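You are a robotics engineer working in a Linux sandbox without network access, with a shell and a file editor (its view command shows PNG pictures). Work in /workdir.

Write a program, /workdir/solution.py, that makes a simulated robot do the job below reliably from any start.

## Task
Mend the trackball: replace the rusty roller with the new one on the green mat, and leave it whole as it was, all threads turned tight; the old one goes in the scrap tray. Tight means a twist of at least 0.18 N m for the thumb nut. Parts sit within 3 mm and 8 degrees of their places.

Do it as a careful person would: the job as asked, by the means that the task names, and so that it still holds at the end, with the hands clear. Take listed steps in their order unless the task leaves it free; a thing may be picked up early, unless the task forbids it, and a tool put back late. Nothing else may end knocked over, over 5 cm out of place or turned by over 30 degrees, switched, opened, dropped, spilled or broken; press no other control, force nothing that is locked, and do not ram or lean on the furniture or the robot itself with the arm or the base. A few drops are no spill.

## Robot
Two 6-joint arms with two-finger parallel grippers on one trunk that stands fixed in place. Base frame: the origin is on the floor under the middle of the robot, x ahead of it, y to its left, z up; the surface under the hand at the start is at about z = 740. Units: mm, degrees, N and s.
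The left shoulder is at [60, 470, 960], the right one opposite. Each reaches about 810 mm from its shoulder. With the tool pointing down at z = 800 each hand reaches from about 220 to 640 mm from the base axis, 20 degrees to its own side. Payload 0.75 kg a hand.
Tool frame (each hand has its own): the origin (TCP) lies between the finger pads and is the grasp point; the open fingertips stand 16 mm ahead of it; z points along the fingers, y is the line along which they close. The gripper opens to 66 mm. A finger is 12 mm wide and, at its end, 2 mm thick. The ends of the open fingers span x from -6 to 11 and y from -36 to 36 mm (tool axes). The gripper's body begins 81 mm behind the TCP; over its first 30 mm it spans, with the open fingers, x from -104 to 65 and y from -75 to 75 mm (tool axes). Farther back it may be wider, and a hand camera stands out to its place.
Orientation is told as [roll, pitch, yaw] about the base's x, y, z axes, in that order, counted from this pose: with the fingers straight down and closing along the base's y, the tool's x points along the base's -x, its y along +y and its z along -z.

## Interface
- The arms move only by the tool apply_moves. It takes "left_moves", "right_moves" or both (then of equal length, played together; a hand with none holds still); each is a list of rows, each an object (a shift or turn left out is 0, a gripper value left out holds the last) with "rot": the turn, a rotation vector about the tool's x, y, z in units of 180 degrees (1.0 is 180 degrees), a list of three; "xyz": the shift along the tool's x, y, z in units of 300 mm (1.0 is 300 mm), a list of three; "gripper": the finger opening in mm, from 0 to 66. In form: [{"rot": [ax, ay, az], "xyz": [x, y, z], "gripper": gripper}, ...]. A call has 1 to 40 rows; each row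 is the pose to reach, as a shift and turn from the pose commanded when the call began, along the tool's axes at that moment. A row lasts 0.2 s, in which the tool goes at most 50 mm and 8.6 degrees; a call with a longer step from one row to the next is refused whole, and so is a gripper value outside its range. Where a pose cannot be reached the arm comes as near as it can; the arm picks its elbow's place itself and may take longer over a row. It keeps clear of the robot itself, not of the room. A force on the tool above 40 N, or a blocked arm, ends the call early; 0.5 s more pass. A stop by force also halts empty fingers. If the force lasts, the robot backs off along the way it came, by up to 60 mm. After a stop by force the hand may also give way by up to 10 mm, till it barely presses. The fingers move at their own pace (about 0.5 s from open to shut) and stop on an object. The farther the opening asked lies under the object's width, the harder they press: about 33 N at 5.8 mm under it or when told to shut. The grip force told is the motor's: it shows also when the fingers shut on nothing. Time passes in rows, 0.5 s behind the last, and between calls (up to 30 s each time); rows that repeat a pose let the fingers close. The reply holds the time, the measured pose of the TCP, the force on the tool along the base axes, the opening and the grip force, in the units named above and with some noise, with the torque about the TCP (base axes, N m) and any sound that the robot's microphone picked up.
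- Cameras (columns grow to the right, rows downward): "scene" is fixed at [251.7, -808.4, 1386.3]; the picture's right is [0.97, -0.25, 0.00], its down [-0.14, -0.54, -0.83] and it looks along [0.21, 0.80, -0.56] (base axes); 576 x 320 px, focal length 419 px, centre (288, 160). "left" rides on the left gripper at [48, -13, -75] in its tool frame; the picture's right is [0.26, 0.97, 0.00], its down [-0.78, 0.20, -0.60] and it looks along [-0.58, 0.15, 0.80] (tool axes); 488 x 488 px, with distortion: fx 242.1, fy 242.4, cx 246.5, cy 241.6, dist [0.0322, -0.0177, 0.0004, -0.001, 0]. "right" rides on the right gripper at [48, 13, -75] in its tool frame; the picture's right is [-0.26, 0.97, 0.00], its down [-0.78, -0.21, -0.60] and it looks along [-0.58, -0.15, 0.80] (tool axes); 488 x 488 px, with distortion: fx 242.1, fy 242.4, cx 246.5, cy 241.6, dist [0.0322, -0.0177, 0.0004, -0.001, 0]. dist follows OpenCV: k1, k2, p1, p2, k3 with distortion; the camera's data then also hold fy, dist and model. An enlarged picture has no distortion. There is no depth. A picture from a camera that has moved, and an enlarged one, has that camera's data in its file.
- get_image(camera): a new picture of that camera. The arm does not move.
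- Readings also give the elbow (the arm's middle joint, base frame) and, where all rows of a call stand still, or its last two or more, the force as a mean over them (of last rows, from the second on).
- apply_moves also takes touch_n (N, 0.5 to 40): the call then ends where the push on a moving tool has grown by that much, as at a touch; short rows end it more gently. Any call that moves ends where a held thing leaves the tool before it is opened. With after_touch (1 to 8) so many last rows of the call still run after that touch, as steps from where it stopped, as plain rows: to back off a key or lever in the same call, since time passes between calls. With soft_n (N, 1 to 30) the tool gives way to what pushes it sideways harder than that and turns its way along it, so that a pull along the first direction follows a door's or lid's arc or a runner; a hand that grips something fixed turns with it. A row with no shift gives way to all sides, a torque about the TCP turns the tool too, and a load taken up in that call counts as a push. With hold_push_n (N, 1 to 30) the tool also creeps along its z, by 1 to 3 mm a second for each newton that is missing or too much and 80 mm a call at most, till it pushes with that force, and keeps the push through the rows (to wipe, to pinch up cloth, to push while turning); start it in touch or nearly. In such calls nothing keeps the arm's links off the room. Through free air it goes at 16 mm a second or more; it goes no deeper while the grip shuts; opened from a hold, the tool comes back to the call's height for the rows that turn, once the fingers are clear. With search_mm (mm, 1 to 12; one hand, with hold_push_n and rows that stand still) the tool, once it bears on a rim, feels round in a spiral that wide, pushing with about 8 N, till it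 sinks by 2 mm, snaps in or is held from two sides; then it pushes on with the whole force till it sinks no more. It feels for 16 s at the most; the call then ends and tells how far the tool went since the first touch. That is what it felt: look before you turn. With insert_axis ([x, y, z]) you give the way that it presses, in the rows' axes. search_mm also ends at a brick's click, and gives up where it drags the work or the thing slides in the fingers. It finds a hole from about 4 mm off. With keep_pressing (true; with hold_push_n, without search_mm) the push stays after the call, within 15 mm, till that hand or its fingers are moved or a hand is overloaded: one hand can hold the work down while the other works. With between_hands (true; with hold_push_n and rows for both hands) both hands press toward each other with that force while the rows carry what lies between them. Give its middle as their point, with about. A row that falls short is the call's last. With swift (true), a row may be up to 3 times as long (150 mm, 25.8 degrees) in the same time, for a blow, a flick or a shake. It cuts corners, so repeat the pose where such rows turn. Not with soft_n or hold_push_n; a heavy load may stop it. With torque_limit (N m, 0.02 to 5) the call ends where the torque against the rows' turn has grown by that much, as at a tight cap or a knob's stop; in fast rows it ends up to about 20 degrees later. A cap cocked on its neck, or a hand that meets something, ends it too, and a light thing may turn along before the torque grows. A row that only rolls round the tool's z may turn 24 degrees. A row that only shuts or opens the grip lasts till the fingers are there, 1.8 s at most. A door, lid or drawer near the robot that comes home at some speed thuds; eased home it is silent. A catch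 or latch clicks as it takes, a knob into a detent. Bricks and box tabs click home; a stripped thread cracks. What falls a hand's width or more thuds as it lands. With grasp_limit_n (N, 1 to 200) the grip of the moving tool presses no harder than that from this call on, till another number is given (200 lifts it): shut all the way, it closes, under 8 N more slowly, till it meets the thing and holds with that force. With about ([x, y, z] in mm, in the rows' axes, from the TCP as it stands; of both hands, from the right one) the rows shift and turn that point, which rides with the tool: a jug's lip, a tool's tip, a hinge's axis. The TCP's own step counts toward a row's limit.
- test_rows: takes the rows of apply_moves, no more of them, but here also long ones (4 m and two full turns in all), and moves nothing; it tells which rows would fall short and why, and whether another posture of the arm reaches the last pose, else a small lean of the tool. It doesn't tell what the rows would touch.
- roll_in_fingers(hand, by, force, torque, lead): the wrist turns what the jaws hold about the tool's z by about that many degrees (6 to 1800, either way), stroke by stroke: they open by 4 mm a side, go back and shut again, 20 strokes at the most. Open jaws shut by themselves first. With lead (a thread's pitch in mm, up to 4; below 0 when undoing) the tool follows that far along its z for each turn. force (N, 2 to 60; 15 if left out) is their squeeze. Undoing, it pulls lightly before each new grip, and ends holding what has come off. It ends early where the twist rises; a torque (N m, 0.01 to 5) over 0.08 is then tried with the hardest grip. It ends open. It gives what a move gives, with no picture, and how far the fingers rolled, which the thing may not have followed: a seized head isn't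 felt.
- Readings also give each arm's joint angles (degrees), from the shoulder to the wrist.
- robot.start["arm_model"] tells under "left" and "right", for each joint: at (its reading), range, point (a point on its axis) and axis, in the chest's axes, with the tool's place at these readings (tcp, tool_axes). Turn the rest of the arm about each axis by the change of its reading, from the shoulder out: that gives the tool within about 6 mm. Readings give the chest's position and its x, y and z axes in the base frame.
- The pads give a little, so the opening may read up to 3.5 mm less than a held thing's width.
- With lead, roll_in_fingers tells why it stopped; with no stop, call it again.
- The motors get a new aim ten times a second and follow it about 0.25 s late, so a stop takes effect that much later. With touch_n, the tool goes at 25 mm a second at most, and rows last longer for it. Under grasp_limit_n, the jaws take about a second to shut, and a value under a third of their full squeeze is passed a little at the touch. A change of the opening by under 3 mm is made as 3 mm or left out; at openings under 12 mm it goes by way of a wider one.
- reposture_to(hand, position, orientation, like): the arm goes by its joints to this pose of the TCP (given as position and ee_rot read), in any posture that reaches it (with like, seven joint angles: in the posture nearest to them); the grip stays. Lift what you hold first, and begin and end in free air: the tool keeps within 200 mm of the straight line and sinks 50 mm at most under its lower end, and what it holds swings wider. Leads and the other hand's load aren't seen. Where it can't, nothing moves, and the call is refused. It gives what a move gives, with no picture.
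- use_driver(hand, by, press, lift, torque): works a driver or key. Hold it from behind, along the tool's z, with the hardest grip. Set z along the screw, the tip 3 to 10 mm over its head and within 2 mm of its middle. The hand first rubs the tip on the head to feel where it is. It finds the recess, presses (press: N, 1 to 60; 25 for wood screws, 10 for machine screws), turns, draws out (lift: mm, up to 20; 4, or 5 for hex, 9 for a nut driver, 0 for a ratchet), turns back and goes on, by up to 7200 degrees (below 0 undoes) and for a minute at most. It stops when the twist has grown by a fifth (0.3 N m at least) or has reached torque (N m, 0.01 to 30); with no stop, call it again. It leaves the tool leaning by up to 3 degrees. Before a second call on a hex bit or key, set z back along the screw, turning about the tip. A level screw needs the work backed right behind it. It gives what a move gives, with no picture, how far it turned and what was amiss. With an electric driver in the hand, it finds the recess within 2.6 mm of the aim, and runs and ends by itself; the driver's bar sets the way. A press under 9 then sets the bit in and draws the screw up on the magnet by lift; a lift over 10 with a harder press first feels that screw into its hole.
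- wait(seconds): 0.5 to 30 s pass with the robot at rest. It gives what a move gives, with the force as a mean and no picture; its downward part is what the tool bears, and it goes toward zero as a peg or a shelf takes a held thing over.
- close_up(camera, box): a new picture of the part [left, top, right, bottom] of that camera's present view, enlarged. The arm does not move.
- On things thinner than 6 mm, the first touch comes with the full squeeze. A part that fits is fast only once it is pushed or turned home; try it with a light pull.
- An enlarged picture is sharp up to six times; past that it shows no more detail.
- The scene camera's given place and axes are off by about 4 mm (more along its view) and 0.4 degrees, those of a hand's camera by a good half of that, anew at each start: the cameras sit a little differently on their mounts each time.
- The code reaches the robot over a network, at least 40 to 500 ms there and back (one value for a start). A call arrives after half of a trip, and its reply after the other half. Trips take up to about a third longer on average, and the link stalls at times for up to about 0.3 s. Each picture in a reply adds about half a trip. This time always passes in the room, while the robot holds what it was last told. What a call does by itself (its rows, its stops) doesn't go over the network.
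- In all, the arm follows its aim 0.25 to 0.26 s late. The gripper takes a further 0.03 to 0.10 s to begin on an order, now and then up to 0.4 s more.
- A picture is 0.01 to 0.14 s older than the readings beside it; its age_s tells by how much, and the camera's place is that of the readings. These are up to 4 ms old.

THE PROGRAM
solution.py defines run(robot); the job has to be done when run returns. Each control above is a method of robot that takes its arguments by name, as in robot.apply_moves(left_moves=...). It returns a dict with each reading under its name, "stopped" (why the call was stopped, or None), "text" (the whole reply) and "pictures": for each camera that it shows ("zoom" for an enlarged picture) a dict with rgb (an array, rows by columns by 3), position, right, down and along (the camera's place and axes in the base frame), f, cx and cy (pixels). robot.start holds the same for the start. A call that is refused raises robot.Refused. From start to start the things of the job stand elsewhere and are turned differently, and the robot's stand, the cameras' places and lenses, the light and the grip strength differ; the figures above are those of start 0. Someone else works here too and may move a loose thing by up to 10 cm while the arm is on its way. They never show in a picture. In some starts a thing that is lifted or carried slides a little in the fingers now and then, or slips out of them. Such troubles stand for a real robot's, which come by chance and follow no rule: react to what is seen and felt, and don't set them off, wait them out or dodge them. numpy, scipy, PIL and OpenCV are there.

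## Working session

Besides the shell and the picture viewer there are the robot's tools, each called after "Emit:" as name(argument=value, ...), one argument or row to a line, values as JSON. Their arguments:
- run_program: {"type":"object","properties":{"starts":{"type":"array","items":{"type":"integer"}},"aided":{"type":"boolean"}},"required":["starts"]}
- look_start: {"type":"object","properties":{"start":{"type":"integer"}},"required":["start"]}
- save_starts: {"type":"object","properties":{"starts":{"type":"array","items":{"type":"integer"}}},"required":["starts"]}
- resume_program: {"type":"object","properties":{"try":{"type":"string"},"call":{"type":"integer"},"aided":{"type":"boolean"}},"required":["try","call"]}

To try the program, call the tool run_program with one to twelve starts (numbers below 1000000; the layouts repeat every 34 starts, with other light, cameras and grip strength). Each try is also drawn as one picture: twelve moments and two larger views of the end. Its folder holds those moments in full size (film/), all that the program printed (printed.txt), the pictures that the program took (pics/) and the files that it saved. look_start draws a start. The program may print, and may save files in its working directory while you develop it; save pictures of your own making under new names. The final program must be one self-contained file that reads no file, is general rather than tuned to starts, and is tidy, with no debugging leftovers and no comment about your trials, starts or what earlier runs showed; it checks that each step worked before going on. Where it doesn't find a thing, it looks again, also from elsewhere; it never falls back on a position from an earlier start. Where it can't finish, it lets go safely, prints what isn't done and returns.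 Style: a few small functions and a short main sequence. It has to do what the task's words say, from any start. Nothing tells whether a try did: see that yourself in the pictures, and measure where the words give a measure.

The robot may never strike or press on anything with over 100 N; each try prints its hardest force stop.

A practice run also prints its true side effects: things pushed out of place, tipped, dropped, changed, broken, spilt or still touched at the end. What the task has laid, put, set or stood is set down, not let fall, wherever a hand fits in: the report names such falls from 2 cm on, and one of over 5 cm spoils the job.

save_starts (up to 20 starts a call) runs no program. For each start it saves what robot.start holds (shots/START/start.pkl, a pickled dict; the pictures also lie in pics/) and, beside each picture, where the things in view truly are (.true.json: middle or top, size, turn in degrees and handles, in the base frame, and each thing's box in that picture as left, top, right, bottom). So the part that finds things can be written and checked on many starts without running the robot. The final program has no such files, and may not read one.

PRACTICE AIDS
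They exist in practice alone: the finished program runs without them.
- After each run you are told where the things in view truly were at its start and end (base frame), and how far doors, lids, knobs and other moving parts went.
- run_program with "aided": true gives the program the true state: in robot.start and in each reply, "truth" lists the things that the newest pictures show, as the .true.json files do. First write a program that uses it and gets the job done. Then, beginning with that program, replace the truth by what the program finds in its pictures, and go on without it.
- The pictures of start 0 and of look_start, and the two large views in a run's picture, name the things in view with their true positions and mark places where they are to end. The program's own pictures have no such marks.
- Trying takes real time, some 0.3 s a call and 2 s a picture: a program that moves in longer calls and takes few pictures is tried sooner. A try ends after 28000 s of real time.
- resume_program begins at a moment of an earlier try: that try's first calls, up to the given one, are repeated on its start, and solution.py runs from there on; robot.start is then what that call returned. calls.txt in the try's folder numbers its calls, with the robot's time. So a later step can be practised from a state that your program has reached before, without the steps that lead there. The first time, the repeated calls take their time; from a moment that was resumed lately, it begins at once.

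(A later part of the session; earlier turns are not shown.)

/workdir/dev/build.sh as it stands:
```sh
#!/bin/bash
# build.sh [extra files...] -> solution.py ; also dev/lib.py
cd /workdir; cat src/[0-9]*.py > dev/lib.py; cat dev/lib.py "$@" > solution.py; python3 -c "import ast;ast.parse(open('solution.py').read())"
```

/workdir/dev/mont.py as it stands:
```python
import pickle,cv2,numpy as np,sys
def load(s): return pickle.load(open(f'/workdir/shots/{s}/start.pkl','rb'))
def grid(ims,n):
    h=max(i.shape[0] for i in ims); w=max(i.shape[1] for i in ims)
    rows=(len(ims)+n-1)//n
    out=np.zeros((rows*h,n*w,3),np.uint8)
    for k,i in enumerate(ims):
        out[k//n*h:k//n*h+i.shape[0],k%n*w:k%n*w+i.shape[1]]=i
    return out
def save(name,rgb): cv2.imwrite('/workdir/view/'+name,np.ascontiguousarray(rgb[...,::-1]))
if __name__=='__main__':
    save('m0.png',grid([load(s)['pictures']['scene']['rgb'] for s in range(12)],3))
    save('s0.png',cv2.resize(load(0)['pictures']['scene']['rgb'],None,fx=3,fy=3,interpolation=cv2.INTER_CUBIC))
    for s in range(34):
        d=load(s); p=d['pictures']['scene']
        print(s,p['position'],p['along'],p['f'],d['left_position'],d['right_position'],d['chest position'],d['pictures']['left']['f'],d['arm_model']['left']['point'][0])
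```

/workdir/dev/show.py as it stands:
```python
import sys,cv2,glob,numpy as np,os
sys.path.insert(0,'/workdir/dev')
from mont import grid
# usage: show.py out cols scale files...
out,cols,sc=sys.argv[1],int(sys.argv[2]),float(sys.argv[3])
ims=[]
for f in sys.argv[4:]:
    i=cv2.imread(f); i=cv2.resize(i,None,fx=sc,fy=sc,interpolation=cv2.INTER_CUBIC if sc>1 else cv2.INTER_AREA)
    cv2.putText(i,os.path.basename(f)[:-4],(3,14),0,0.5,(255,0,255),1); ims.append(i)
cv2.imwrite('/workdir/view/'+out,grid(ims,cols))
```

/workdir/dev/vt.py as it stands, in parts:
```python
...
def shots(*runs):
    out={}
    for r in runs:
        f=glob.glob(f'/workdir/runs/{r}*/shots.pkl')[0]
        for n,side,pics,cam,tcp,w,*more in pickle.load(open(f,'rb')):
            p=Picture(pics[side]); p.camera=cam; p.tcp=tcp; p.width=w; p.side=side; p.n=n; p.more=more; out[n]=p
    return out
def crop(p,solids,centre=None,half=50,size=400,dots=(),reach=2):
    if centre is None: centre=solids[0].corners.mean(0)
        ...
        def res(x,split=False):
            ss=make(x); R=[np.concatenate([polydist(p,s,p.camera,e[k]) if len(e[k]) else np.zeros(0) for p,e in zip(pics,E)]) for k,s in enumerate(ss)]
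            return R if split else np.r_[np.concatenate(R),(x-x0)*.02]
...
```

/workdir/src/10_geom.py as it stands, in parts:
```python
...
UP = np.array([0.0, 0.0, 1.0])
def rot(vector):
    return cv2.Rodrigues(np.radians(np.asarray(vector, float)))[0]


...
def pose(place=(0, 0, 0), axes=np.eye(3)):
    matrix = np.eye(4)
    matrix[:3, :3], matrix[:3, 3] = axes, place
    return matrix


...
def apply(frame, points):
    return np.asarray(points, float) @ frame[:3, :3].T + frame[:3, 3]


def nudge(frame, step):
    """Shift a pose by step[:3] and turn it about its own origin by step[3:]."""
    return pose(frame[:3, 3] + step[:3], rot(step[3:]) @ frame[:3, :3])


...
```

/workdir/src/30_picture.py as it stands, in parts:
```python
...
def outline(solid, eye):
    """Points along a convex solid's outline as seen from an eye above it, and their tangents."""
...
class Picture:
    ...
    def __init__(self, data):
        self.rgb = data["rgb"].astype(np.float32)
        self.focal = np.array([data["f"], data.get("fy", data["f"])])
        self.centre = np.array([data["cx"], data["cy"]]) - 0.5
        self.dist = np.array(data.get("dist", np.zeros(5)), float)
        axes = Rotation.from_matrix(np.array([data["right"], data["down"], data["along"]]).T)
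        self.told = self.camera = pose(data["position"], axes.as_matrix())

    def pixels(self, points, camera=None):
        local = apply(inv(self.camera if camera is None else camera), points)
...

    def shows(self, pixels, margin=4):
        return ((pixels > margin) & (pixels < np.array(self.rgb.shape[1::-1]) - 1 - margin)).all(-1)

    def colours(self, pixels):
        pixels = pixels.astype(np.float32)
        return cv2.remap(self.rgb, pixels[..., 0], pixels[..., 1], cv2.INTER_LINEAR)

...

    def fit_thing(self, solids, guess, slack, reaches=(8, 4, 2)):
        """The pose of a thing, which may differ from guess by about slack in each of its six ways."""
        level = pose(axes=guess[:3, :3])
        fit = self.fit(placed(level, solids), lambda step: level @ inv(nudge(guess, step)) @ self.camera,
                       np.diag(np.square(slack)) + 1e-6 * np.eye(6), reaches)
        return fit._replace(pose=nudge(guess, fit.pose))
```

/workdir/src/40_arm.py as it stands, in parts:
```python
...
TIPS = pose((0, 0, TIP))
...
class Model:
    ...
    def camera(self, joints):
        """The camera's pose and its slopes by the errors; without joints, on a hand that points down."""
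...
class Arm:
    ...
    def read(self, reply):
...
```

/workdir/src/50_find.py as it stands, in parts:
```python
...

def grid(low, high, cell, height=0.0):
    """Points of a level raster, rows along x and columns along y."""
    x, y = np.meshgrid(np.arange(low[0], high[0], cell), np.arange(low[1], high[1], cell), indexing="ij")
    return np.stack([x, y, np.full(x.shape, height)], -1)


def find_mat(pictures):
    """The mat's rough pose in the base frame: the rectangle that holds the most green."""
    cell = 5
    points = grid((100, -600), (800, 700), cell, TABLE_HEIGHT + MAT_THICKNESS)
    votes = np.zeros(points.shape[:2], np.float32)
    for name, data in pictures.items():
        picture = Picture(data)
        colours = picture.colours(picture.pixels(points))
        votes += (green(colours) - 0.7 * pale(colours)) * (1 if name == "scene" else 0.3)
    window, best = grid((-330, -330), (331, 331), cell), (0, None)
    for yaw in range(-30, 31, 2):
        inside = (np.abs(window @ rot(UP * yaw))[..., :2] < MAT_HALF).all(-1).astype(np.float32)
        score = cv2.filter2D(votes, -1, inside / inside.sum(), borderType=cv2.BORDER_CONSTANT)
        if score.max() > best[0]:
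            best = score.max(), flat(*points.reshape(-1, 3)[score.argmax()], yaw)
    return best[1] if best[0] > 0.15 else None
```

View /workdir/view/a.png

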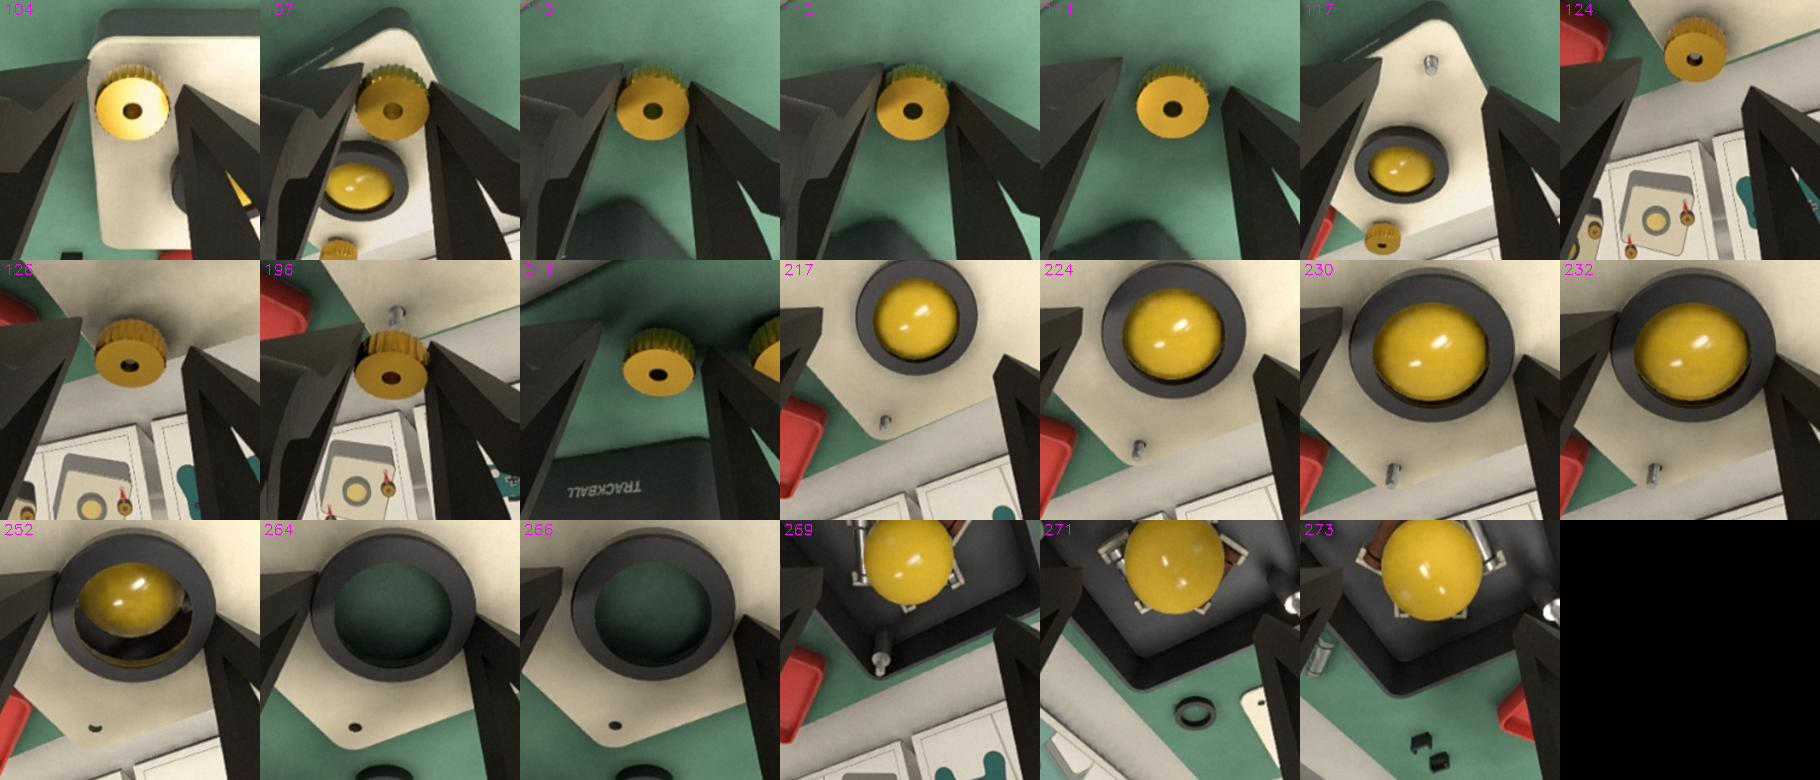

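```bash
cd /workdir && cat > src/20_shapes.py <<'E'
# ---------------------------------------------------------------- colours

def green(c):
    return (c[..., 1] > 1.2 * c[..., 0] + 4) & (c[..., 1] > 45) & (c[..., 1] > 0.9 * c[..., 2])


def grey(c):
    return (c.min(-1) > 0.62 * c.max(-1)) & (c[..., 0] > 45) & ~green(c)


def pale(c):
    return grey(c) & (c[..., 0] > 85)


def dark(c):
    return (c.max(-1) < 125) & ~green(c)


def black(c):
    return c.max(-1) < 70


def gold(c):
    return (c[..., 2] < 0.6 * c[..., 1]) & (c[..., 1] > 0.62 * c[..., 0]) & (c[..., 0] > c[..., 1]) & ~black(c)


def brassy(c):
    return gold(c) | (c[..., 0] > 240)


def red(c):
    return (c[..., 0] > 1.7 * c[..., 1]) & (c[..., 2] > 0.7 * c[..., 1]) & ~black(c)


def brown(c):
    return (c[..., 0] > 1.4 * c[..., 1] + 4) & (c[..., 0] < 200) & (c[..., 1] - c[..., 2] > 0.16 * (c[..., 0] - c[..., 2]))


def anything(c):
    return c[..., 0] >= 0


def other_than(test):
    return lambda c: ~test(c)


def dip(c):
    """How much darker, from 0 to 1, the middle third of the spots is than the other two thirds."""
    one, middle, two = np.split(c.mean(-1) + 5, 3, -1)
    return np.sqrt(np.maximum(1 - middle / np.minimum(one, two), 0))


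# ---------------------------------------------------------------- shapes

# A convex solid, with tests for the colours just inside and outside its outline.
Solid = namedtuple("Solid", "corners spacing inside outside")


def lathe(profile, x=0.0, y=0.0, count=72):
    """Corners of an upright round solid with the given (radius, height) profile."""
    angle = (np.arange(count) + 0.5) * 2 * np.pi / count
    return np.vstack([np.c_[x + r * np.cos(angle), y + r * np.sin(angle), np.full(count, z)] for r, z in profile])


def slab(half_x, half_y, profile):
    """Corners of a box whose upright edges are rounded with the given profile."""
    corners = lathe(profile)
    corners[:, :2] += np.sign(corners[:, :2]) * ([half_x, half_y] - corners[:, 0].max())
    return corners


def circle(radius, height, count=12):
    return lathe([(radius, height)], count=count)


def oblong(half_x, half_y, height):
    """Spots along the sides of a level rectangle."""
    shares = [(a, b) for a in (-1, 1) for b in (-0.75, -0.25, 0.25, 0.75)]
    return np.array([(a * half_x, b * half_y, height) for a, b in shares + [share[::-1] for share in shares]])


def arcs(radius, stations, span, count):
    """Spots across the top of a roller that lies along x."""
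    angles = np.radians(np.linspace(-span, span, count))
    return np.array([(x, radius * np.sin(a), 6.5 + radius * np.cos(a)) for x in stations for a in angles])


def grid(middle, half, cell, height=0.0):
    """Points of a level raster, rows along x and columns along y."""
    x, y = np.meshgrid(*(middle[i] + np.arange(-half[i], half[i] + cell / 2, cell) for i in (0, 1)), indexing="ij")
    return np.stack([x, y, np.full(x.shape, height)], -1)


def box_distance(points, half):
    """How far points lie outside a box about the origin; below zero inside it."""
    beyond = np.abs(points[..., :len(half)]) - half
    return norm(np.maximum(beyond, 0), axis=-1) + np.minimum(beyond.max(-1), 0)


E
cat > src/25_kinds.py <<'E'
# ---------------------------------------------------------------- what the things are like

TABLE_HEIGHT = 740.0
MAT_HALF, MAT_THICKNESS = (135, 290), 6.5
MAT = [Solid(slab(*MAT_HALF, [(0.1, -MAT_THICKNESS), (0.1, 0)]), 6, green, pale)]
TIP = 16.3
FINGER_END = np.array([(-1.88, 32.94, TIP), (8.18, 32.94, TIP), (8.18, 35.04, TIP),
                       (-13.6, 36.06, -17.4), (15.12, 48.73, -17.4)])
FINGERS = [Solid(FINGER_END * (-1, side, -1), 1, black, lambda c: c.max(-1) > 80) for side in (1, -1)]

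# A thing's origin is the middle of its underside. It is found by marks, which are colour tests at spots,
# tried in steps of cell mm and turn degrees; least is the rating that counts as found. It looks the same
# after a turn by period. The edges of its solids give its exact pose.
Looks = namedtuple("Looks", "marks cell turn period least solids")

CASE_LOOKS = Looks(
    [(dark, oblong(60, 60, 47)), (dark, oblong(52, 52, 5)), (other_than(dark), oblong(72, 72, 47))], 3, 5, 90, 0.3,
    [Solid(slab(65, 65, [(12, 2), (12, 46.8)]), 3, dark, other_than(dark)),
     Solid(slab(9.75, 9.75, [(0.1, 11.8)]), 1.5, green, dark)])
COVER_LOOKS = Looks(
    [(dark, circle(24.5, 12.5)), (pale, circle(38, 3.5)), (pale, oblong(60, 60, 3.5)),
     (other_than(pale), oblong(71, 71, 3.5))], 3, 5, 90, 0.15,
    [Solid(slab(65, 65, [(12, 1.4), (12, 2.7), (11.2, 3.5)]), 3, pale, lambda c: green(c) | (c.max(-1) < 110)),
     Solid(lathe([(28.6, 3.5), (28.6, 11.7)]), 2, dark, pale)])
NUT_LOOKS = Looks(
    [(brassy, circle(9, 14, 8)), (dip, lathe([(6, 14), (1.5, 14), (-6, 14)], count=6)),
     (other_than(gold), circle(21, 9))], 1.5, 360, 360, 0.3,
    [Solid(lathe([(12.2, 14)]), 1, brassy, anything), Solid(lathe([(3.2, 14)]), 0.5, anything, brassy)])
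BALL_LOOKS = Looks(
    [(brassy, circle(10, 25.4, 4)), (gold, circle(22, 25.4)), (other_than(gold), circle(34, 25.4))], 3, 360, 360, 0.55,
    [Solid(lathe([(25.4 * np.sin(a), 25.4 + 25.4 * np.cos(a)) for a in np.linspace(0.1, 3, 24)], count=48),
           2, gold, other_than(gold))])
RING_LOOKS = Looks(
    [(dark, circle(16.5, 8.8)), (green, circle(3, 4.4, 4)), (green, circle(28, 4.4))], 1.5, 360, 360, 0.6,
    [Solid(lathe([(18.9, 0), (18.9, 8.8)]), 2, dark, green)])
TRAY_LOOKS = Looks(
    [(red, circle(25, 12, 8)), (red, oblong(50, 37, 22)), (other_than(red), oblong(63, 50, 22))], 3, 6, 180, 0.45, [])
GROOVES = [(dip, arcs(6.3, (x - 2.6, x, x + 2.6), 70, 9)) for x in (-13.8, 13.8)]
STEEL_LOOKS = Looks(
    [(grey, arcs(3, (x,), 40, 2)) for x in (0, -9, 9)] + GROOVES, 1, 10, 180, 0.15, [])
RUST_LOOKS = Looks(
    [(brown, arcs(3, (x,), 40, 2)) for x in (0, -9, 9)] + GROOVES, 1, 10, 180, 0.15, [])


E
python3 - <<'E'
import re
p='/workdir/src/30_picture.py'; s=open(p).read()
a=s.index('    def fit_thing')
s=s[:a]+'''    def fit_thing(self, solids, guess, slack, reaches):
        """The pose of a thing, which may differ from guess by about slack along and about its own axes."""
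        fit = self.fit(solids, lambda step: inv(guess @ nudge(np.eye(4), step)) @ self.camera,
                       np.diag(np.square(slack)) + 1e-6 * np.eye(6), reaches)
        return fit._replace(pose=guess @ nudge(np.eye(4), fit.pose))

    def rate(self, marks, places, axes):
        """How well, from 0 to 1, the marks of a thing with these axes show at each place."""
        rating = self.shows(self.pixels(places)).astype(float)
        for test, spots in marks:
            live = np.flatnonzero(rating > 0.1)
            for first in range(0, len(live), 20000):
                some = live[first:first + 20000]
                pixels = self.pixels(places[some, None] + spots @ axes.T)
                results = test(self.colours(pixels))
                rating[some] *= np.where(self.shows(pixels)[:, :results.shape[1]], results, 0.4 * (test is not dip)).mean(1)
        return rating

    def match(self, marks, places, turns):
        """The best rating of the marks among the places and the turned axes, and the pose that has it."""
        ratings = np.array([self.rate(marks, places, axes) for axes in turns])
        turn, place = np.unravel_index(ratings.argmax(), ratings.shape)
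        alike = (ratings[turn] >= 0.97 * ratings.max()) & (norm(places - places[place], axis=1) < 15)
        return ratings.max(), pose(places[alike].mean(0), turns[turn])


'''
open(p,'w').write(s)
p='/workdir/src/50_find.py'; s=open(p).read()
a=s.index('def grid'); b=s.index('def find_mat')
s=s[:a]+s[b:]
s=s.replace('grid((100, -600), (800, 700), cell,','grid((450, 50), (350, 650), cell,').replace('grid((-330, -330), (331, 331), cell)','grid((0, 0), (330, 330), cell)')
open(p,'w').write(s)
E
dev/build.sh && cat > dev/t22.py <<'E'
from vt import *
import time
def ground(points): return np.where(box_distance(points, MAT_HALF) < 0, 0, -MAT_THICKNESS)
def wide(p,L,level=None):
    pl=grid((0,0),(205,330),L.cell).reshape(-1,3); pl[:,2]=ground(pl) if level is None else level
    d=pl-p.camera[:3,3]; pl=pl[(norm(d[:,:2],axis=1)<-1.3*d[:,2])&p.shows(p.pixels(pl))]
    R=np.array([p.rate(L.marks,pl,rot(UP*y)) for y in range(0,L.period,L.turn)])
    return pl,R
if __name__=='__main__':
 name,L,level={'r':('roller',STEEL_LOOKS,None),'t':('scrap tray',TRAY_LOOKS,0),'c':('trackball cover',COVER_LOOKS,47),'g':('ring',RING_LOOKS,0)}[sys.argv[1]]
 ims=[]
 for run in ['018_start0','018_start1','018_start23','018_start26','018_start29','018_start30','017_start3']:
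    S=shots(run); T={}
    for p in S.values():
        for n,c,y,t in p.more[1] or []: T[n]=(np.array(c),y,t)
    o=np.r_[T['green mat'][0][:2],746.5]; c=T[name][0]-o if name in T else np.array([85.3,140.5,0]); res=[];t0=time.time(); F=[]
    for p in list(S.values())[2:]:
        pl,R=wide(p,L,level); m=R.max(0); near=norm(pl[:,:2]-c[:2],axis=-1)<(8 if L.cell<2 else 25)
        tr=np.where(near,m,0).max(); fa=np.where(near,0,m)
        res.append('%d/%d'%(100*tr,100*fa.max())); F.append((fa.max(),p,pl[fa.argmax()]))
    print(run,' '.join(res),round(time.time()-t0))
    F.sort(key=lambda a:-a[0]); ims+=[crop(p,[],q,40,160) for _,p,q in F[:3]]
 save(sys.argv[1]+'.png',tile(ims,9))
E
cd dev; (python3 t22.py r > /tmp/r.txt &) ; for k in t c g; do python3 t22.py $k; done; sleep 60; cat /tmp/r.txt
```

```text
018_start0 0/10 0/10 0/10 0/10 0/10 0/10 0/10 0/10 0/10 0/10 93/43 93/50 46/35 0/10 0/10 0/10 21/18 100/54 12
018_start1 10/10 0/10 0/10 81/60 26/27 0/10 22/24 0/10 66/48 100/50 81/50 86/50 0/10 0/10 0/10 0/10 0/10 46/42 11
018_start23 0/10 0/10 0/10 87/46 0/10 0/13 27/25 0/10 0/10 0/10 100/46 100/46 0/10 50/35 0/12 0/10 100/50 0/10 0/10 0/10 11
018_start26 9/10 0/10 0/10 0/45 0/14 3/10 0/10 0/10 0/10 0/10 100/50 100/50 62/44 39/43 27/27 100/51 81/52 72/51 100/60 0/10 10
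018_start29 10/10 0/10 0/10 100/55 34/30 7/10 50/41 0/10 100/60 0/10 100/50 100/50 27/24 90/51 100/50 100/55 62/43 0/10 13
018_start30 38/28 0/10 0/10 40/45 75/58 93/54 0/10 37/35 87/54 0/10 0/10 27/21 0/10 62/42 87/54 0/10 0/10 11
017_start3 10/10 0/10 0/10 93/48 31/30 0/10 50/41 0/10 0/17 0/10 100/50 93/54 78/51 62/39 0/10 13/12 50/35 0/10 0/10 0/10 11
018_start0 30/17 0/20 0/23 76/25 40/19 58/10 28/29 0/14 14/15 0/15 52/25 0/15 0/11 63/17 44/18 0/22 9/33 0/14 12
018_start1 28/16 0/20 0/16 76/21 44/16 70/10 21/25 0/16 60/16 49/14 0/14 0/12 58/19 51/17 0/28 51/25 0/26 0/13 12
018_start23 30/17 0/19 0/22 81/19 47/21 60/10 35/22 0/15 0/19 0/18 48/22 0/12 0/23 0/13 25/16 0/22 0/16 0/15 0/12 0/10 11
018_start26 30/17 0/18 0/21 76/25 44/18 58/10 25/23 0/17 0/31 0/18 45/12 0/16 0/31 17/15 32/14 10/39 0/21 0/18 0/15 0/22 12
018_start29 30/17 0/21 0/22 76/23 40/21 58/10 33/22 0/15 6/23 0/18 58/23 0/15 0/19 0/25 14/13 9/14 0/19 0/27 12
018_start30 23/16 0/21 0/21 82/21 40/26 55/10 29/25 0/16 32/12 65/17 0/13 0/10 55/17 46/10 21/19 0/15 0/26 11
017_start3 30/19 0/19 0/22 76/25 40/24 58/10 28/31 0/14 0/41 0/22 71/18 0/16 0/13 43/21 36/17 0/41 0/16 0/34 0/39 0/17 12
018_start0 100/41 100/41 0/33 100/38 0/29 75/38 100/55 100/46 100/46 0/33 0/38 0/37 0/37 0/31 0/27 0/37 0/29 0/37 3
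018_start1 100/41 100/41 0/33 95/41 0/41 75/38 100/41 100/41 0/41 0/41 0/33 0/41 0/38 0/35 0/44 100/41 0/28 0/45 3
018_start23 100/38 100/41 0/33 100/45 0/29 75/38 100/41 100/41 0/25 0/29 100/57 0/41 0/37 0/41 0/33 0/38 0/41 0/37 0/41 0/37 3
018_start26 100/38 100/41 0/37 95/38 0/29 75/38 100/41 100/41 0/20 0/25 0/41 0/41 0/38 0/43 25/44 0/41 0/34 0/38 0/38 0/43 3
018_start29 100/45 100/41 0/37 100/45 0/29 75/38 100/41 100/41 0/30 0/30 100/62 0/41 0/41 0/41 0/41 0/45 0/29 0/41 3
018_start30 100/41 100/37 0/34 90/45 0/33 91/43 100/48 100/41 0/41 95/56 0/38 0/41 0/41 0/45 0/33 0/45 0/37 3
017_start3 100/41 100/41 0/37 100/45 0/29 75/38 100/41 100/41 0/34 0/29 100/62 0/36 0/41 0/43 0/33 0/33 0/33 0/35 0/33 0/29 4
```

```bash
sleep 100; cat /tmp/r.txt; cd /workdir; python3 dev/show.py a.png 1 1 view/r.png view/c.png view/g.png
```

```text
[ WARN:0@0.011] global loadsave.cpp:275 findDecoder imread_('view/r.png'): can't open/read file: check file path/integrity
Traceback (most recent call last):
  File "/workdir/dev/show.py", line 8, in <module>
    i=cv2.imread(f); i=cv2.resize(i,None,fx=sc,fy=sc,interpolation=cv2.INTER_CUBIC if sc>1 else cv2.INTER_AREA)
                       ~~~~~~~~~~^^^^^^^^^^^^^^^^^^^^^^^^^^^^^^^^^^^^^^^^^^^^^^^^^^^^^^^^^^^^^^^^^^^^^^^^^^^^^^
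cv2.error: OpenCV(4.12.0) /io/opencv/modules/imgproc/src/resize.cpp:4208: error: (-215:Assertion failed) !ssize.empty() in function 'resize'
```

View /workdir/view/a.png

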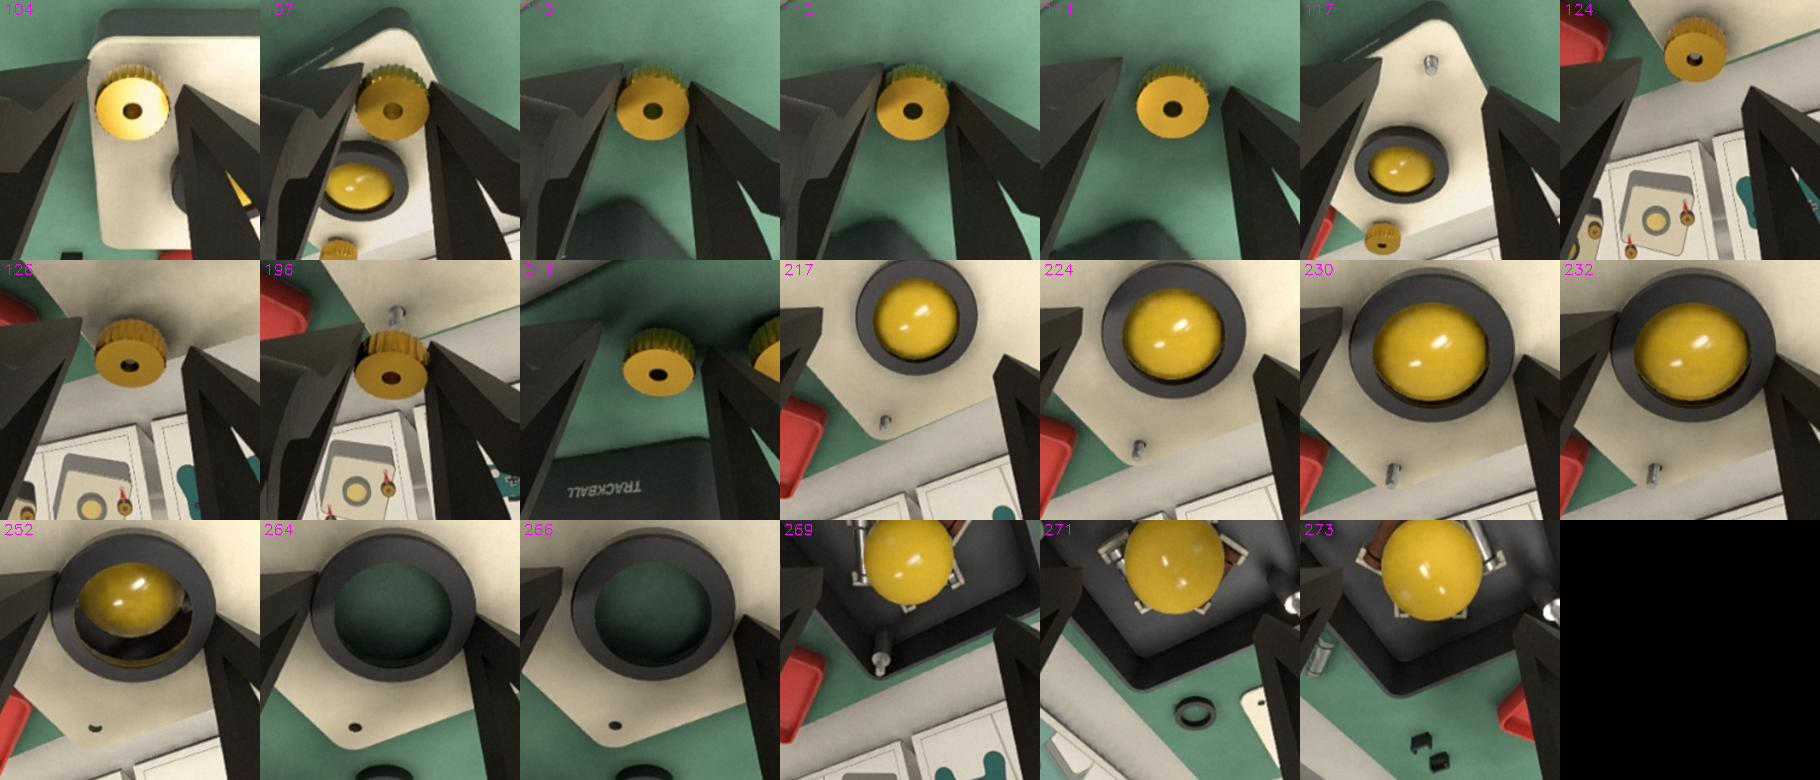

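```bash
pkill -f t22.py; cd /workdir && cat > dev/t23.py <<'E'
from vt import *
def finger(width,heights):
    return np.array([(x0+x1*h, width/2+y0+y1*h, -h) for h in heights for x0,x1 in ((-2,-0.35),(8.2,0.21)) for y0,y1 in ((0,0.06),(2.1,0.41))])
S=shots('009','010','011'); S2=shots('018_start0','018_start23')
ims=[]
for p in [S[110],S[114],S[232],S[297],S2[25],S2[47]]:
    im=p.rgb.astype(np.uint8).copy(); H=p.tcp if p.n<100 else p.tcp@TIPS
    for s in (1,-1):
        u=p.pixels(apply(H,finger(p.width,np.arange(0,70,8))*(1,s,1)))
        cv2.polylines(im,[cv2.convexHull(u.astype(np.int32))],True,(255,0,255))
    ims.append((255*(im/255)**.6).astype(np.uint8))
save('b.png',tile(ims,3))
E
cd dev; python3 t23.py; cd ..;  python3 dev/show.py a.png 1 1 view/b.png view/c.png
```

```text
(no output)
```

View /workdir/view/a.png

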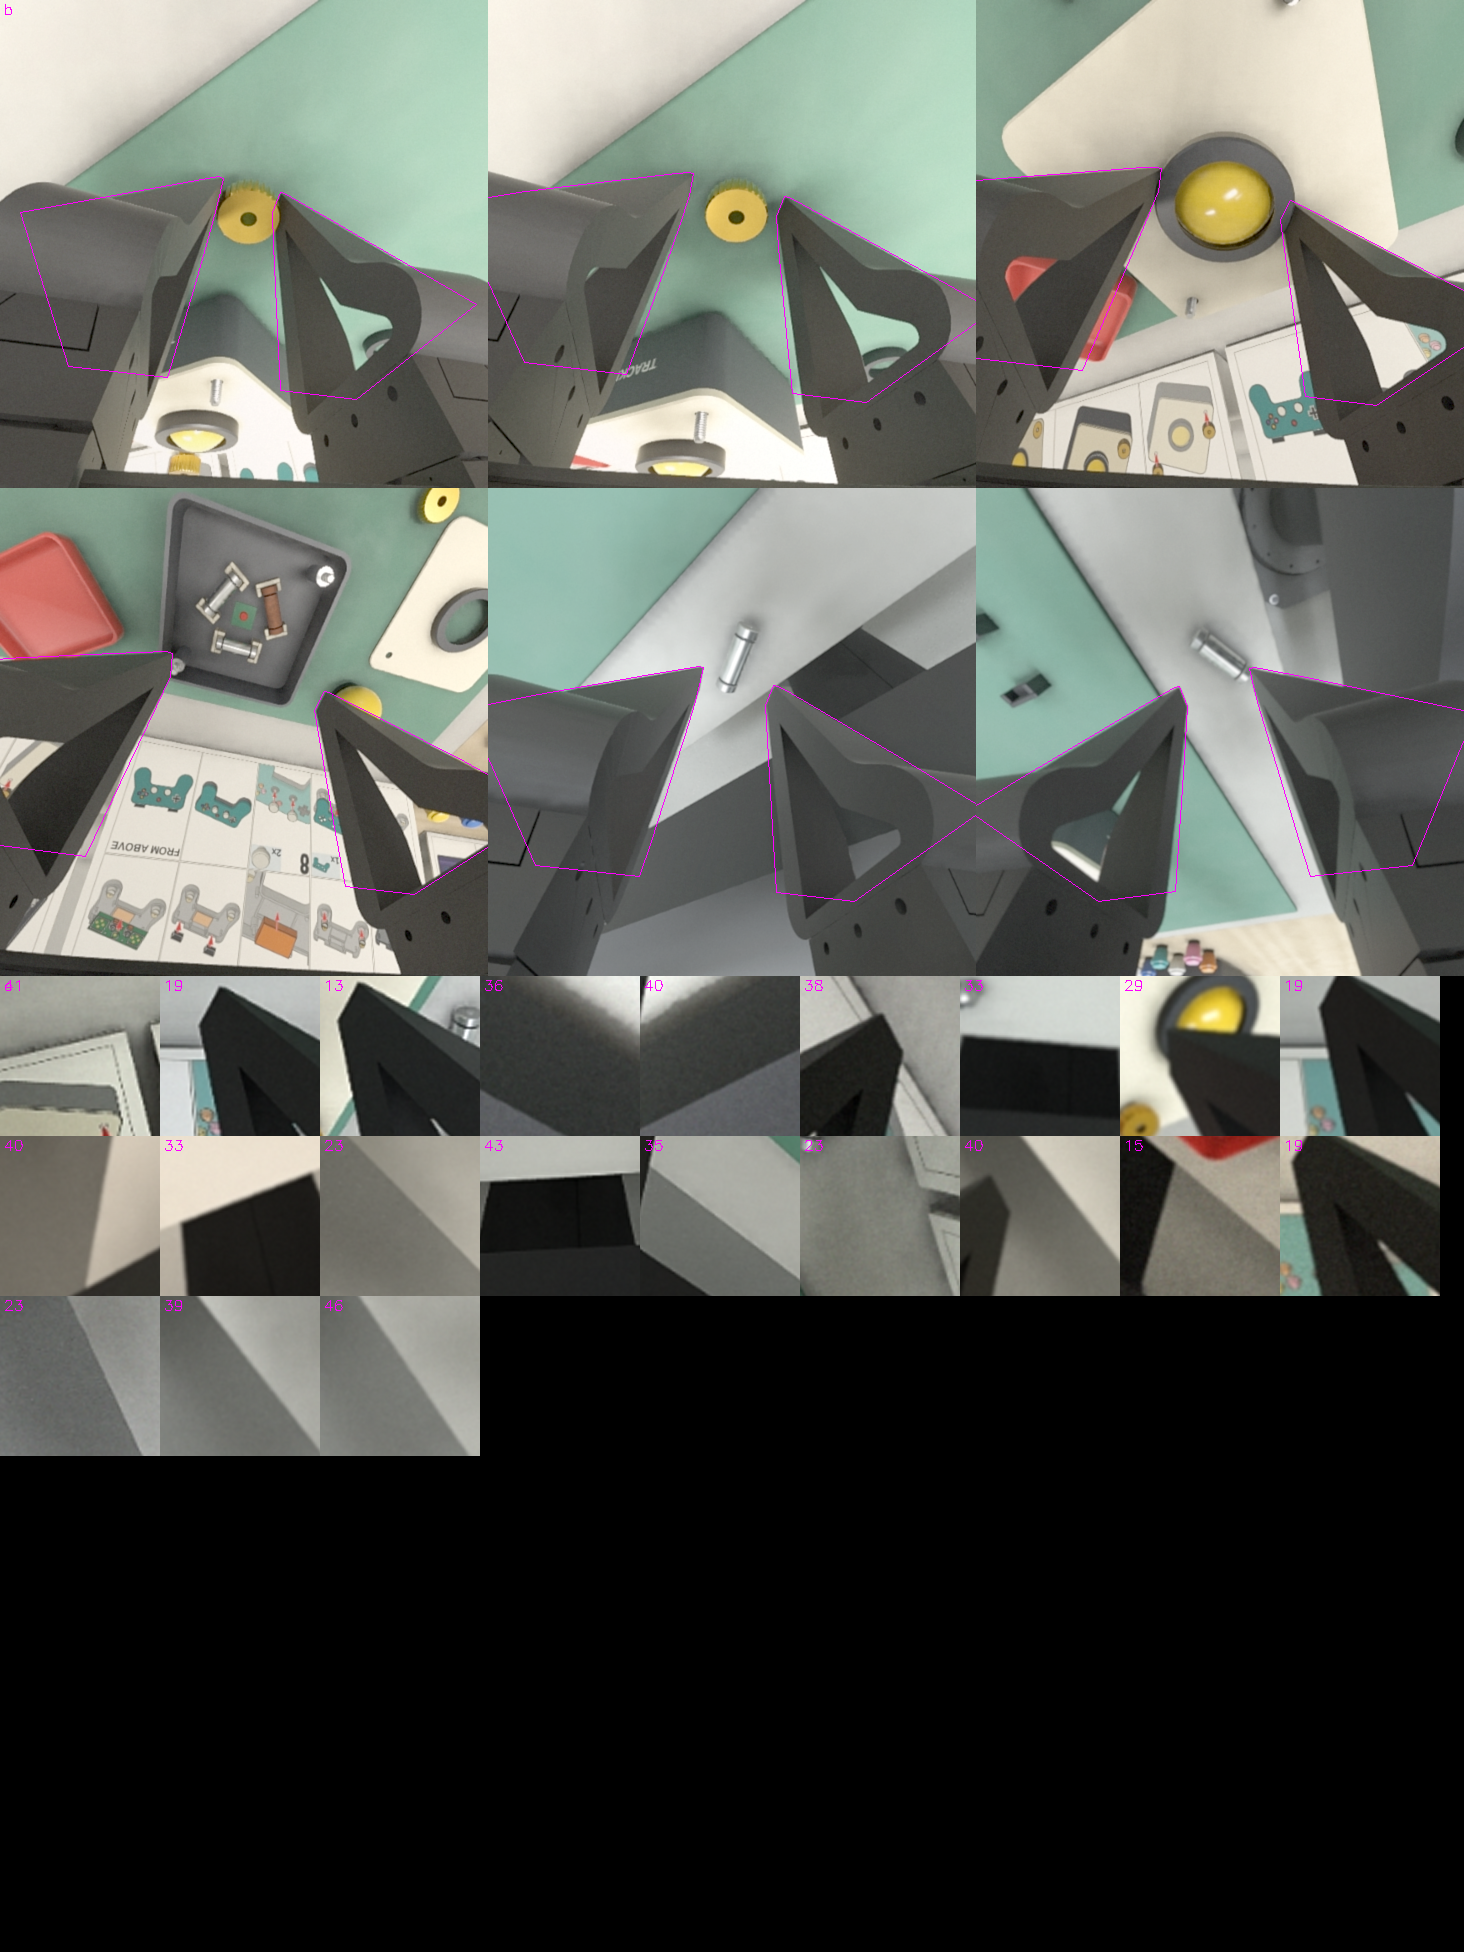

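```bash
cd /workdir && python3 - <<'E'
p='src/20_shapes.py'; s=open(p).read()
s=s.replace("    return np.sqrt(np.maximum(1 - middle / np.minimum(one, two), 0))","    return np.tanh(5 * np.maximum(0.98 - middle / np.minimum(one, two), 0))")
open(p,'w').write(s)
p='src/25_kinds.py'; s=open(p).read()
s=s.replace('''
# A thing's origin''','''

def finger_spots(opening):
    """Spots on the edges of each finger, in the frame of the fingertips."""
    spots = np.array([(x + x_slope * up, opening / 2 + y + y_slope * up, -up) for up in range(0, 97, 6)
                      for x, x_slope in ((-2, -0.35), (3, 0), (8.2, 0.21)) for y, y_slope in ((0, 0.06), (2.1, 0.41))])
    return np.array([spots, spots * (1, -1, 1)])


# A thing's origin''')
s=s.replace('''    [(dark, circle(24.5, 12.5)), (pale, circle(38, 3.5)), (pale, oblong(60, 60, 3.5)),
     (other_than(pale), oblong(71, 71, 3.5))], 3, 5, 90, 0.15,''','''    [(dark, circle(24.5, 12.5, 4)), (dip, lathe([(42, 3.5), (24.5, 12.5), (48, 3.5)], count=12)),
     (pale, oblong(60, 60, 3.5)), (other_than(pale), oblong(71, 71, 3.5))], 3, 5, 90, 0.15,''')
s=s.replace('''    [(grey, arcs(3, (x,), 40, 2)) for x in (0, -9, 9)] + GROOVES''','''    GROOVES[:2] + [(grey, arcs(3, (x,), 40, 2)) for x in (0, -9, 9)] + GROOVES[2:]''')
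s=s.replace("for x in (0, -9, 9)] + GROOVES,","for x in (0, -9, 9)] + GROOVES[2:],")
s=s.replace("GROOVES = [(dip, arcs(6.3, (x - 2.6, x, x + 2.6), 70, 9)) for x in (-13.8, 13.8)]","GROOVES = [(dip, arcs(6.3, (x - 2.6, x, x + 2.6), *spread)) for spread in ((20, 2), (70, 9)) for x in (-13.8, 13.8)]")
open(p,'w').write(s)
p='src/30_picture.py'; s=open(p).read()
s=s.replace('''axes.as_matrix())
''','''axes.as_matrix())
        self.clear = np.pad(np.ones(np.subtract(self.rgb.shape[:2], 10), np.uint8), 5)
''')
a=s.index('    def shows'); b=s.index('    def colours')
s=s[:a]+'''    def blank(self, points):
        """Leave the part of the picture that these points span out of account."""
        hull = cv2.convexHull(self.pixels(points).astype(np.int32))
        cv2.fillConvexPoly(self.clear, hull, 0)
        cv2.polylines(self.clear, [hull], True, 0, 5)

    def shows(self, pixels):
        columns, rows = (np.clip(pixels[..., i].astype(int), 0, self.clear.shape[1 - i] - 1) for i in (0, 1))
        return self.clear[rows, columns] > 0

'''+s[b:]
a=s.index('    def rate'); b=s.index('    def match')
s=s[:a]+'''    def rate(self, marks, places, axes):
        """How well, from 0 to 1, the marks of a thing with these axes show at each place."""
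        rating = np.ones(len(places))
        for test, spots in marks:
            live = np.flatnonzero(rating > 0.08)
            for first in range(0, len(live), 4000):
                some = live[first:first + 4000]
                pixels = self.pixels(places[some, None] + spots @ axes.T)
                results = test(self.colours(pixels))
                shown = self.shows(pixels).reshape(len(some), -1, results.shape[1]).all(1)
                rating[some] *= (results * shown).mean(1) / (0.2 + 0.8 * shown.mean(1))
        return rating * (rating > 0.08)

'''+s[b:]
open(p,'w').write(s)
p='dev/vt.py'; s=open(p).read()
s=s.replace("out[n]=p","out[n]=p\n            H=p.hand=tcp if more else tcp@TIPS\n            for f_ in finger_spots(w): p.blank(apply(H,f_))")
open(p,'w').write(s)
E
dev/build.sh; cd dev; (timeout 500 python3 -u t22.py r > /tmp/r.txt &) ; for k in c; do python3 t22.py $k; done; sleep 100; cat /tmp/r.txt
```

```text
018_start0 9/12 0/8 0/0 79/9 60/20 65/13 48/10 0/9 0/9 0/10 58/21 0/12 0/14 77/14 45/13 0/23 0/24 0/12 4
018_start1 16/8 0/9 0/15 81/11 58/20 69/9 41/11 0/9 64/21 52/22 0/0 0/20 64/22 65/23 0/30 64/16 0/27 0/25 4
018_start23 8/14 0/9 0/0 85/12 60/22 64/12 60/14 0/10 0/17 0/14 47/10 0/15 0/26 0/13 51/13 0/22 0/20 0/10 0/10 0/0 4
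018_start26 10/11 0/10 0/0 81/12 60/16 64/12 45/9 0/10 0/0 0/0 62/0 0/13 0/28 34/8 0/9 0/0 0/12 0/14 0/0 0/10 3
018_start29 0/11 0/9 0/14 81/10 59/23 64/12 59/15 0/9 0/12 0/12 63/14 0/14 0/24 0/12 0/11 0/9 0/12 0/26 4
018_start30 0/15 0/10 0/0 82/10 58/15 58/12 54/0 0/13 46/19 67/10 0/0 0/16 62/15 50/12 0/14 0/18 0/18 4
017_start3 8/14 0/9 0/0 79/13 60/23 67/12 48/15 0/9 0/12 0/8 74/12 0/0 0/15 0/16 56/9 0/14 0/24 0/15 0/13 0/16 4
018_start0 0/0 0/0 0/0 0/0 0/0 0/0 53/9 0/0 55/0 62/13 0/0 0/0 0/0 48/8 0/0 0/0 0/0 0/0 21
018_start1 0/0 0/0 0/0 0/0 37/0 0/0 0/0 0/0 58/0 26/0 0/0 31/0 37/0 17/0 54/0 0/0 56/0 44/0 20
018_start23 0/0 0/0 0/0 0/0 0/0 0/0 0/0 0/0 16/0 28/0 0/0 0/0 0/0 0/0 0/0 15/0 0/0 0/0 24/0 28/0 20
018_start26 0/0 0/0 0/0 0/0 0/0 0/0 0/0 0/0 26/0 26/0 11/0 0/0 0/0 0/0 0/0 0/0 0/0 22/0 24/0 35/0 20
018_start29 0/0 0/0 0/0 0/0 0/0 0/0 28/0 0/0 49/0 38/0 8/0 0/0 0/0 0/0 0/0 0/0 0/0 0/0 18
018_start30 31/0 0/0 0/0 25/0 0/0 8/0 0/0 0/0 24/0 0/0 0/0 0/0 0/0 0/0 0/0 0/0 0/0 21
```

```bash
cd /workdir && sed -i 's/np.tanh(5 \* np.maximum(0.98/np.tanh(12 * np.maximum(0.98/' src/20_shapes.py && dev/build.sh; cd dev; timeout 500 python3 -u t22.py r
```

```text
018_start0 18/14 0/0 0/0 0/0 0/0 0/0 84/15 0/0 72/14 76/53 0/0 0/0 0/0 80/27 0/9 0/0 0/0 0/0 24
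018_start1 0/11 0/0 0/0 9/0 53/0 0/0 0/0 0/0 78/0 66/0 0/0 51/0 49/0 22/0 82/0 0/0 75/0 63/0 20
018_start23 0/11 0/0 0/0 0/0 19/11 0/0 0/0 0/0 33/0 61/0 0/0 0/18 0/0 0/0 0/0 48/23 0/0 0/0 55/0 50/11 23
018_start26 0/0 0/0 0/0 0/0 0/0 0/0 0/0 0/0 52/9 43/30 41/0 0/0 0/9 0/0 0/0 0/0 0/0 44/0 65/8 61/12 21
018_start29 0/22 0/0 0/0 0/0 0/0 0/0 71/10 0/0 72/18 55/22 27/9 0/14 0/19 0/0 0/0 0/0 0/0 0/10 19
018_start30 63/0 0/0 0/0 53/0 0/0 37/0 0/0 0/0 50/0 0/0 0/0 0/0 0/0 0/0 0/0 0/0 0/0 19
017_start3 0/18 0/0 0/0 0/0 34/0 51/79 0/0 0/0 59/20 64/27 0/0 0/0 18/8 44/26 62/22 36/0 0/14 0/0 38/0 51/11 19
```

View /workdir/view/r.png

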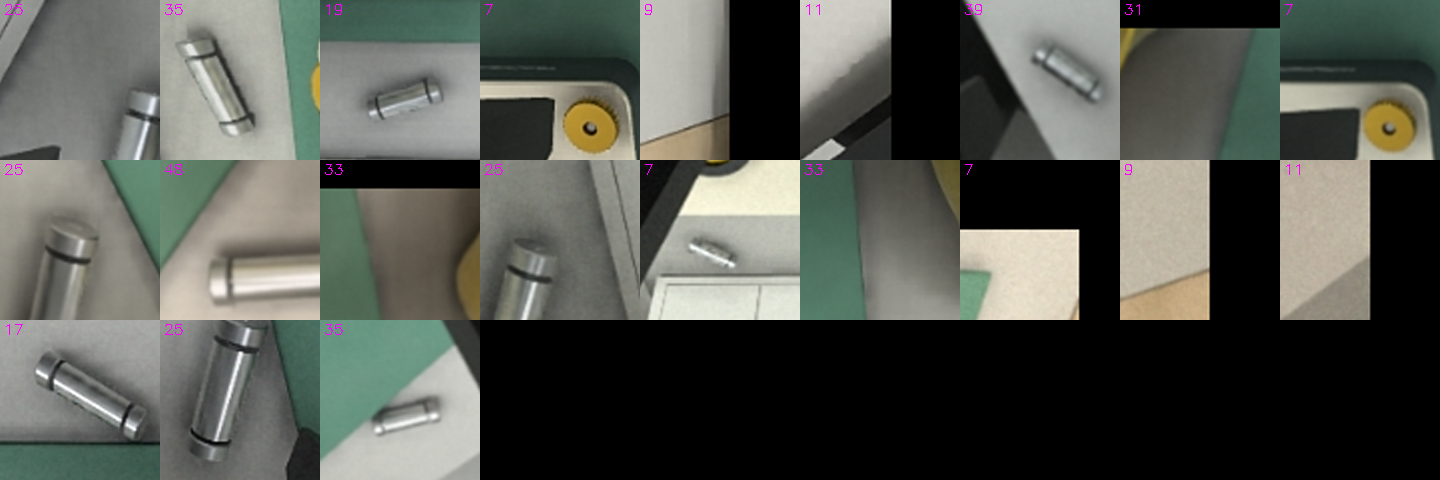

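```bash
cd /workdir/dev && cat > t24.py <<'E'
import pickle,glob,numpy as np
for f in sorted(glob.glob('/workdir/runs/01[678]*/log.pkl')):
    st,log=pickle.load(open(f,'rb')); last={}; out=[]
    for i,(n,k,r) in enumerate([(0,0,st)]+log):
        t=r.get('truth') or []; t=t if isinstance(t,list) else [e for v in t.values() if isinstance(v,list) for e in v]
        for e in t:
            if 'tilt' not in e or e['name'] not in('roller','scrap tray','trackball case'): continue
            c=np.array(e['centre'])
            if e['name'] in last and np.abs(c-last[e['name']]).max()>1.5: out.append((i,r['time'],e['name'],tuple(last[e['name']].tolist()),tuple(c.tolist()),e['tilt'])); last[e['name']]=c
            last.setdefault(e['name'],c)
    print(f.split('/')[-2],len(log),log[-1][2]['time'] if log else 0,out)
E
python3 t24.py
```

```text
Traceback (most recent call last):
  File "/workdir/dev/t24.py", line 11, in <module>
    print(f.split('/')[-2],len(log),log[-1][2]['time'] if log else 0,out)
                                    ~~~~~~~~~~^^^^^^^^
KeyError: 'time'
```

```bash
cd /workdir/dev && sed -i "s/r\['time'\]/r.get('time')/; s/log\[-1\]\[2\]\['time'\]/log[-1][2].get('time')/" t24.py && python3 t24.py
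```

```text
016_start0 13 None []
016_start1 13 None []
016_start10 13 None []
016_start13 13 None []
016_start23 13 None []
016_start26 13 None []
016_start29 13 None []
016_start3 13 None []
016_start30 13 None []
016_start4 13 None []
017_start3 51 110.4 []
018_start0 44 86.7 []
018_start1 43 88.6 [(19, None, 'roller', (287.0, -133.0, 753.0), (382.0, -43.0, 769.0), 4), (20, 34.6, 'roller', (382.0, -43.0, 769.0), (287.0, -133.0, 753.0), 0), (20, 34.6, 'roller', (287.0, -133.0, 753.0), (382.0, -43.0, 769.0), 4), (21, None, 'roller', (382.0, -43.0, 769.0), (287.0, -133.0, 753.0), 0)]
018_start23 49 126.6 []
018_start26 50 132.2 [(19, None, 'roller', (303.0, -135.0, 747.0), (482.0, 57.0, 769.0), 4), (20, 44.5, 'roller', (482.0, 57.0, 769.0), (303.0, -135.0, 747.0), 153), (20, 44.5, 'roller', (303.0, -135.0, 747.0), (482.0, 57.0, 769.0), 4), (21, None, 'roller', (482.0, 57.0, 769.0), (303.0, -135.0, 747.0), 153)]
018_start29 44 109.8 []
018_start30 42 100.1 []
```

```bash
cd /workdir && tail -n 3 runs/01[78]*/notes.txt; diff runs/017_start3/solution.py runs/018_start0/solution.py; cd dev; cat > t25.py <<'E'
from vt import *
S=shots('017_start3')
save('a.png',tile([crop(S[n],MAT,np.array([244,244.]),244,488) for n in (13,15,17,19)],4))
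E
python3 t25.py
```

```text
==> runs/017_start3/notes.txt <==
0.8 0.4 0.8 0.5 0.5 0.7 0.4 0.3
2.9 0.2 1.0 1.0 0.5 2.2 1.3 0.5

==> runs/018_start0/notes.txt <==
0.9 0.9 0.3 0.2 0.2 0.7 0.7 0.5
3.4 0.6 0.6 1.3 0.7 0.4 0.5 0.3

==> runs/018_start1/notes.txt <==
0.2 0.5 0.4 0.3 0.4 0.5 0.2 0.1
9.2 1.9 0.8 0.5 0.3 0.1 0.8 0.4

==> runs/018_start23/notes.txt <==
0.9 0.6 0.5 0.3 0.2 0.6 0.2 0.5
2.5 0.9 0.5 0.5 0.3 0.7 0.3 0.6

==> runs/018_start26/notes.txt <==
2.3 0.2 0.5 0.3 0.4 0.4 0.4 1.1
0.9 1.2 0.4 0.4 0.2 0.2 0.8 0.3

==> runs/018_start29/notes.txt <==
1.1 1.9 0.6 0.6 0.5 0.9 0.4 0.4
5.5 0.8 0.4 0.4 0.5 0.6 0.6 0.2

==> runs/018_start30/notes.txt <==
6.0 0.1 1.0 0.6 0.3 1.1 1.5 0.4
4.6 0.9 1.0 0.4 0.4 0.7 2.0 0.4
```

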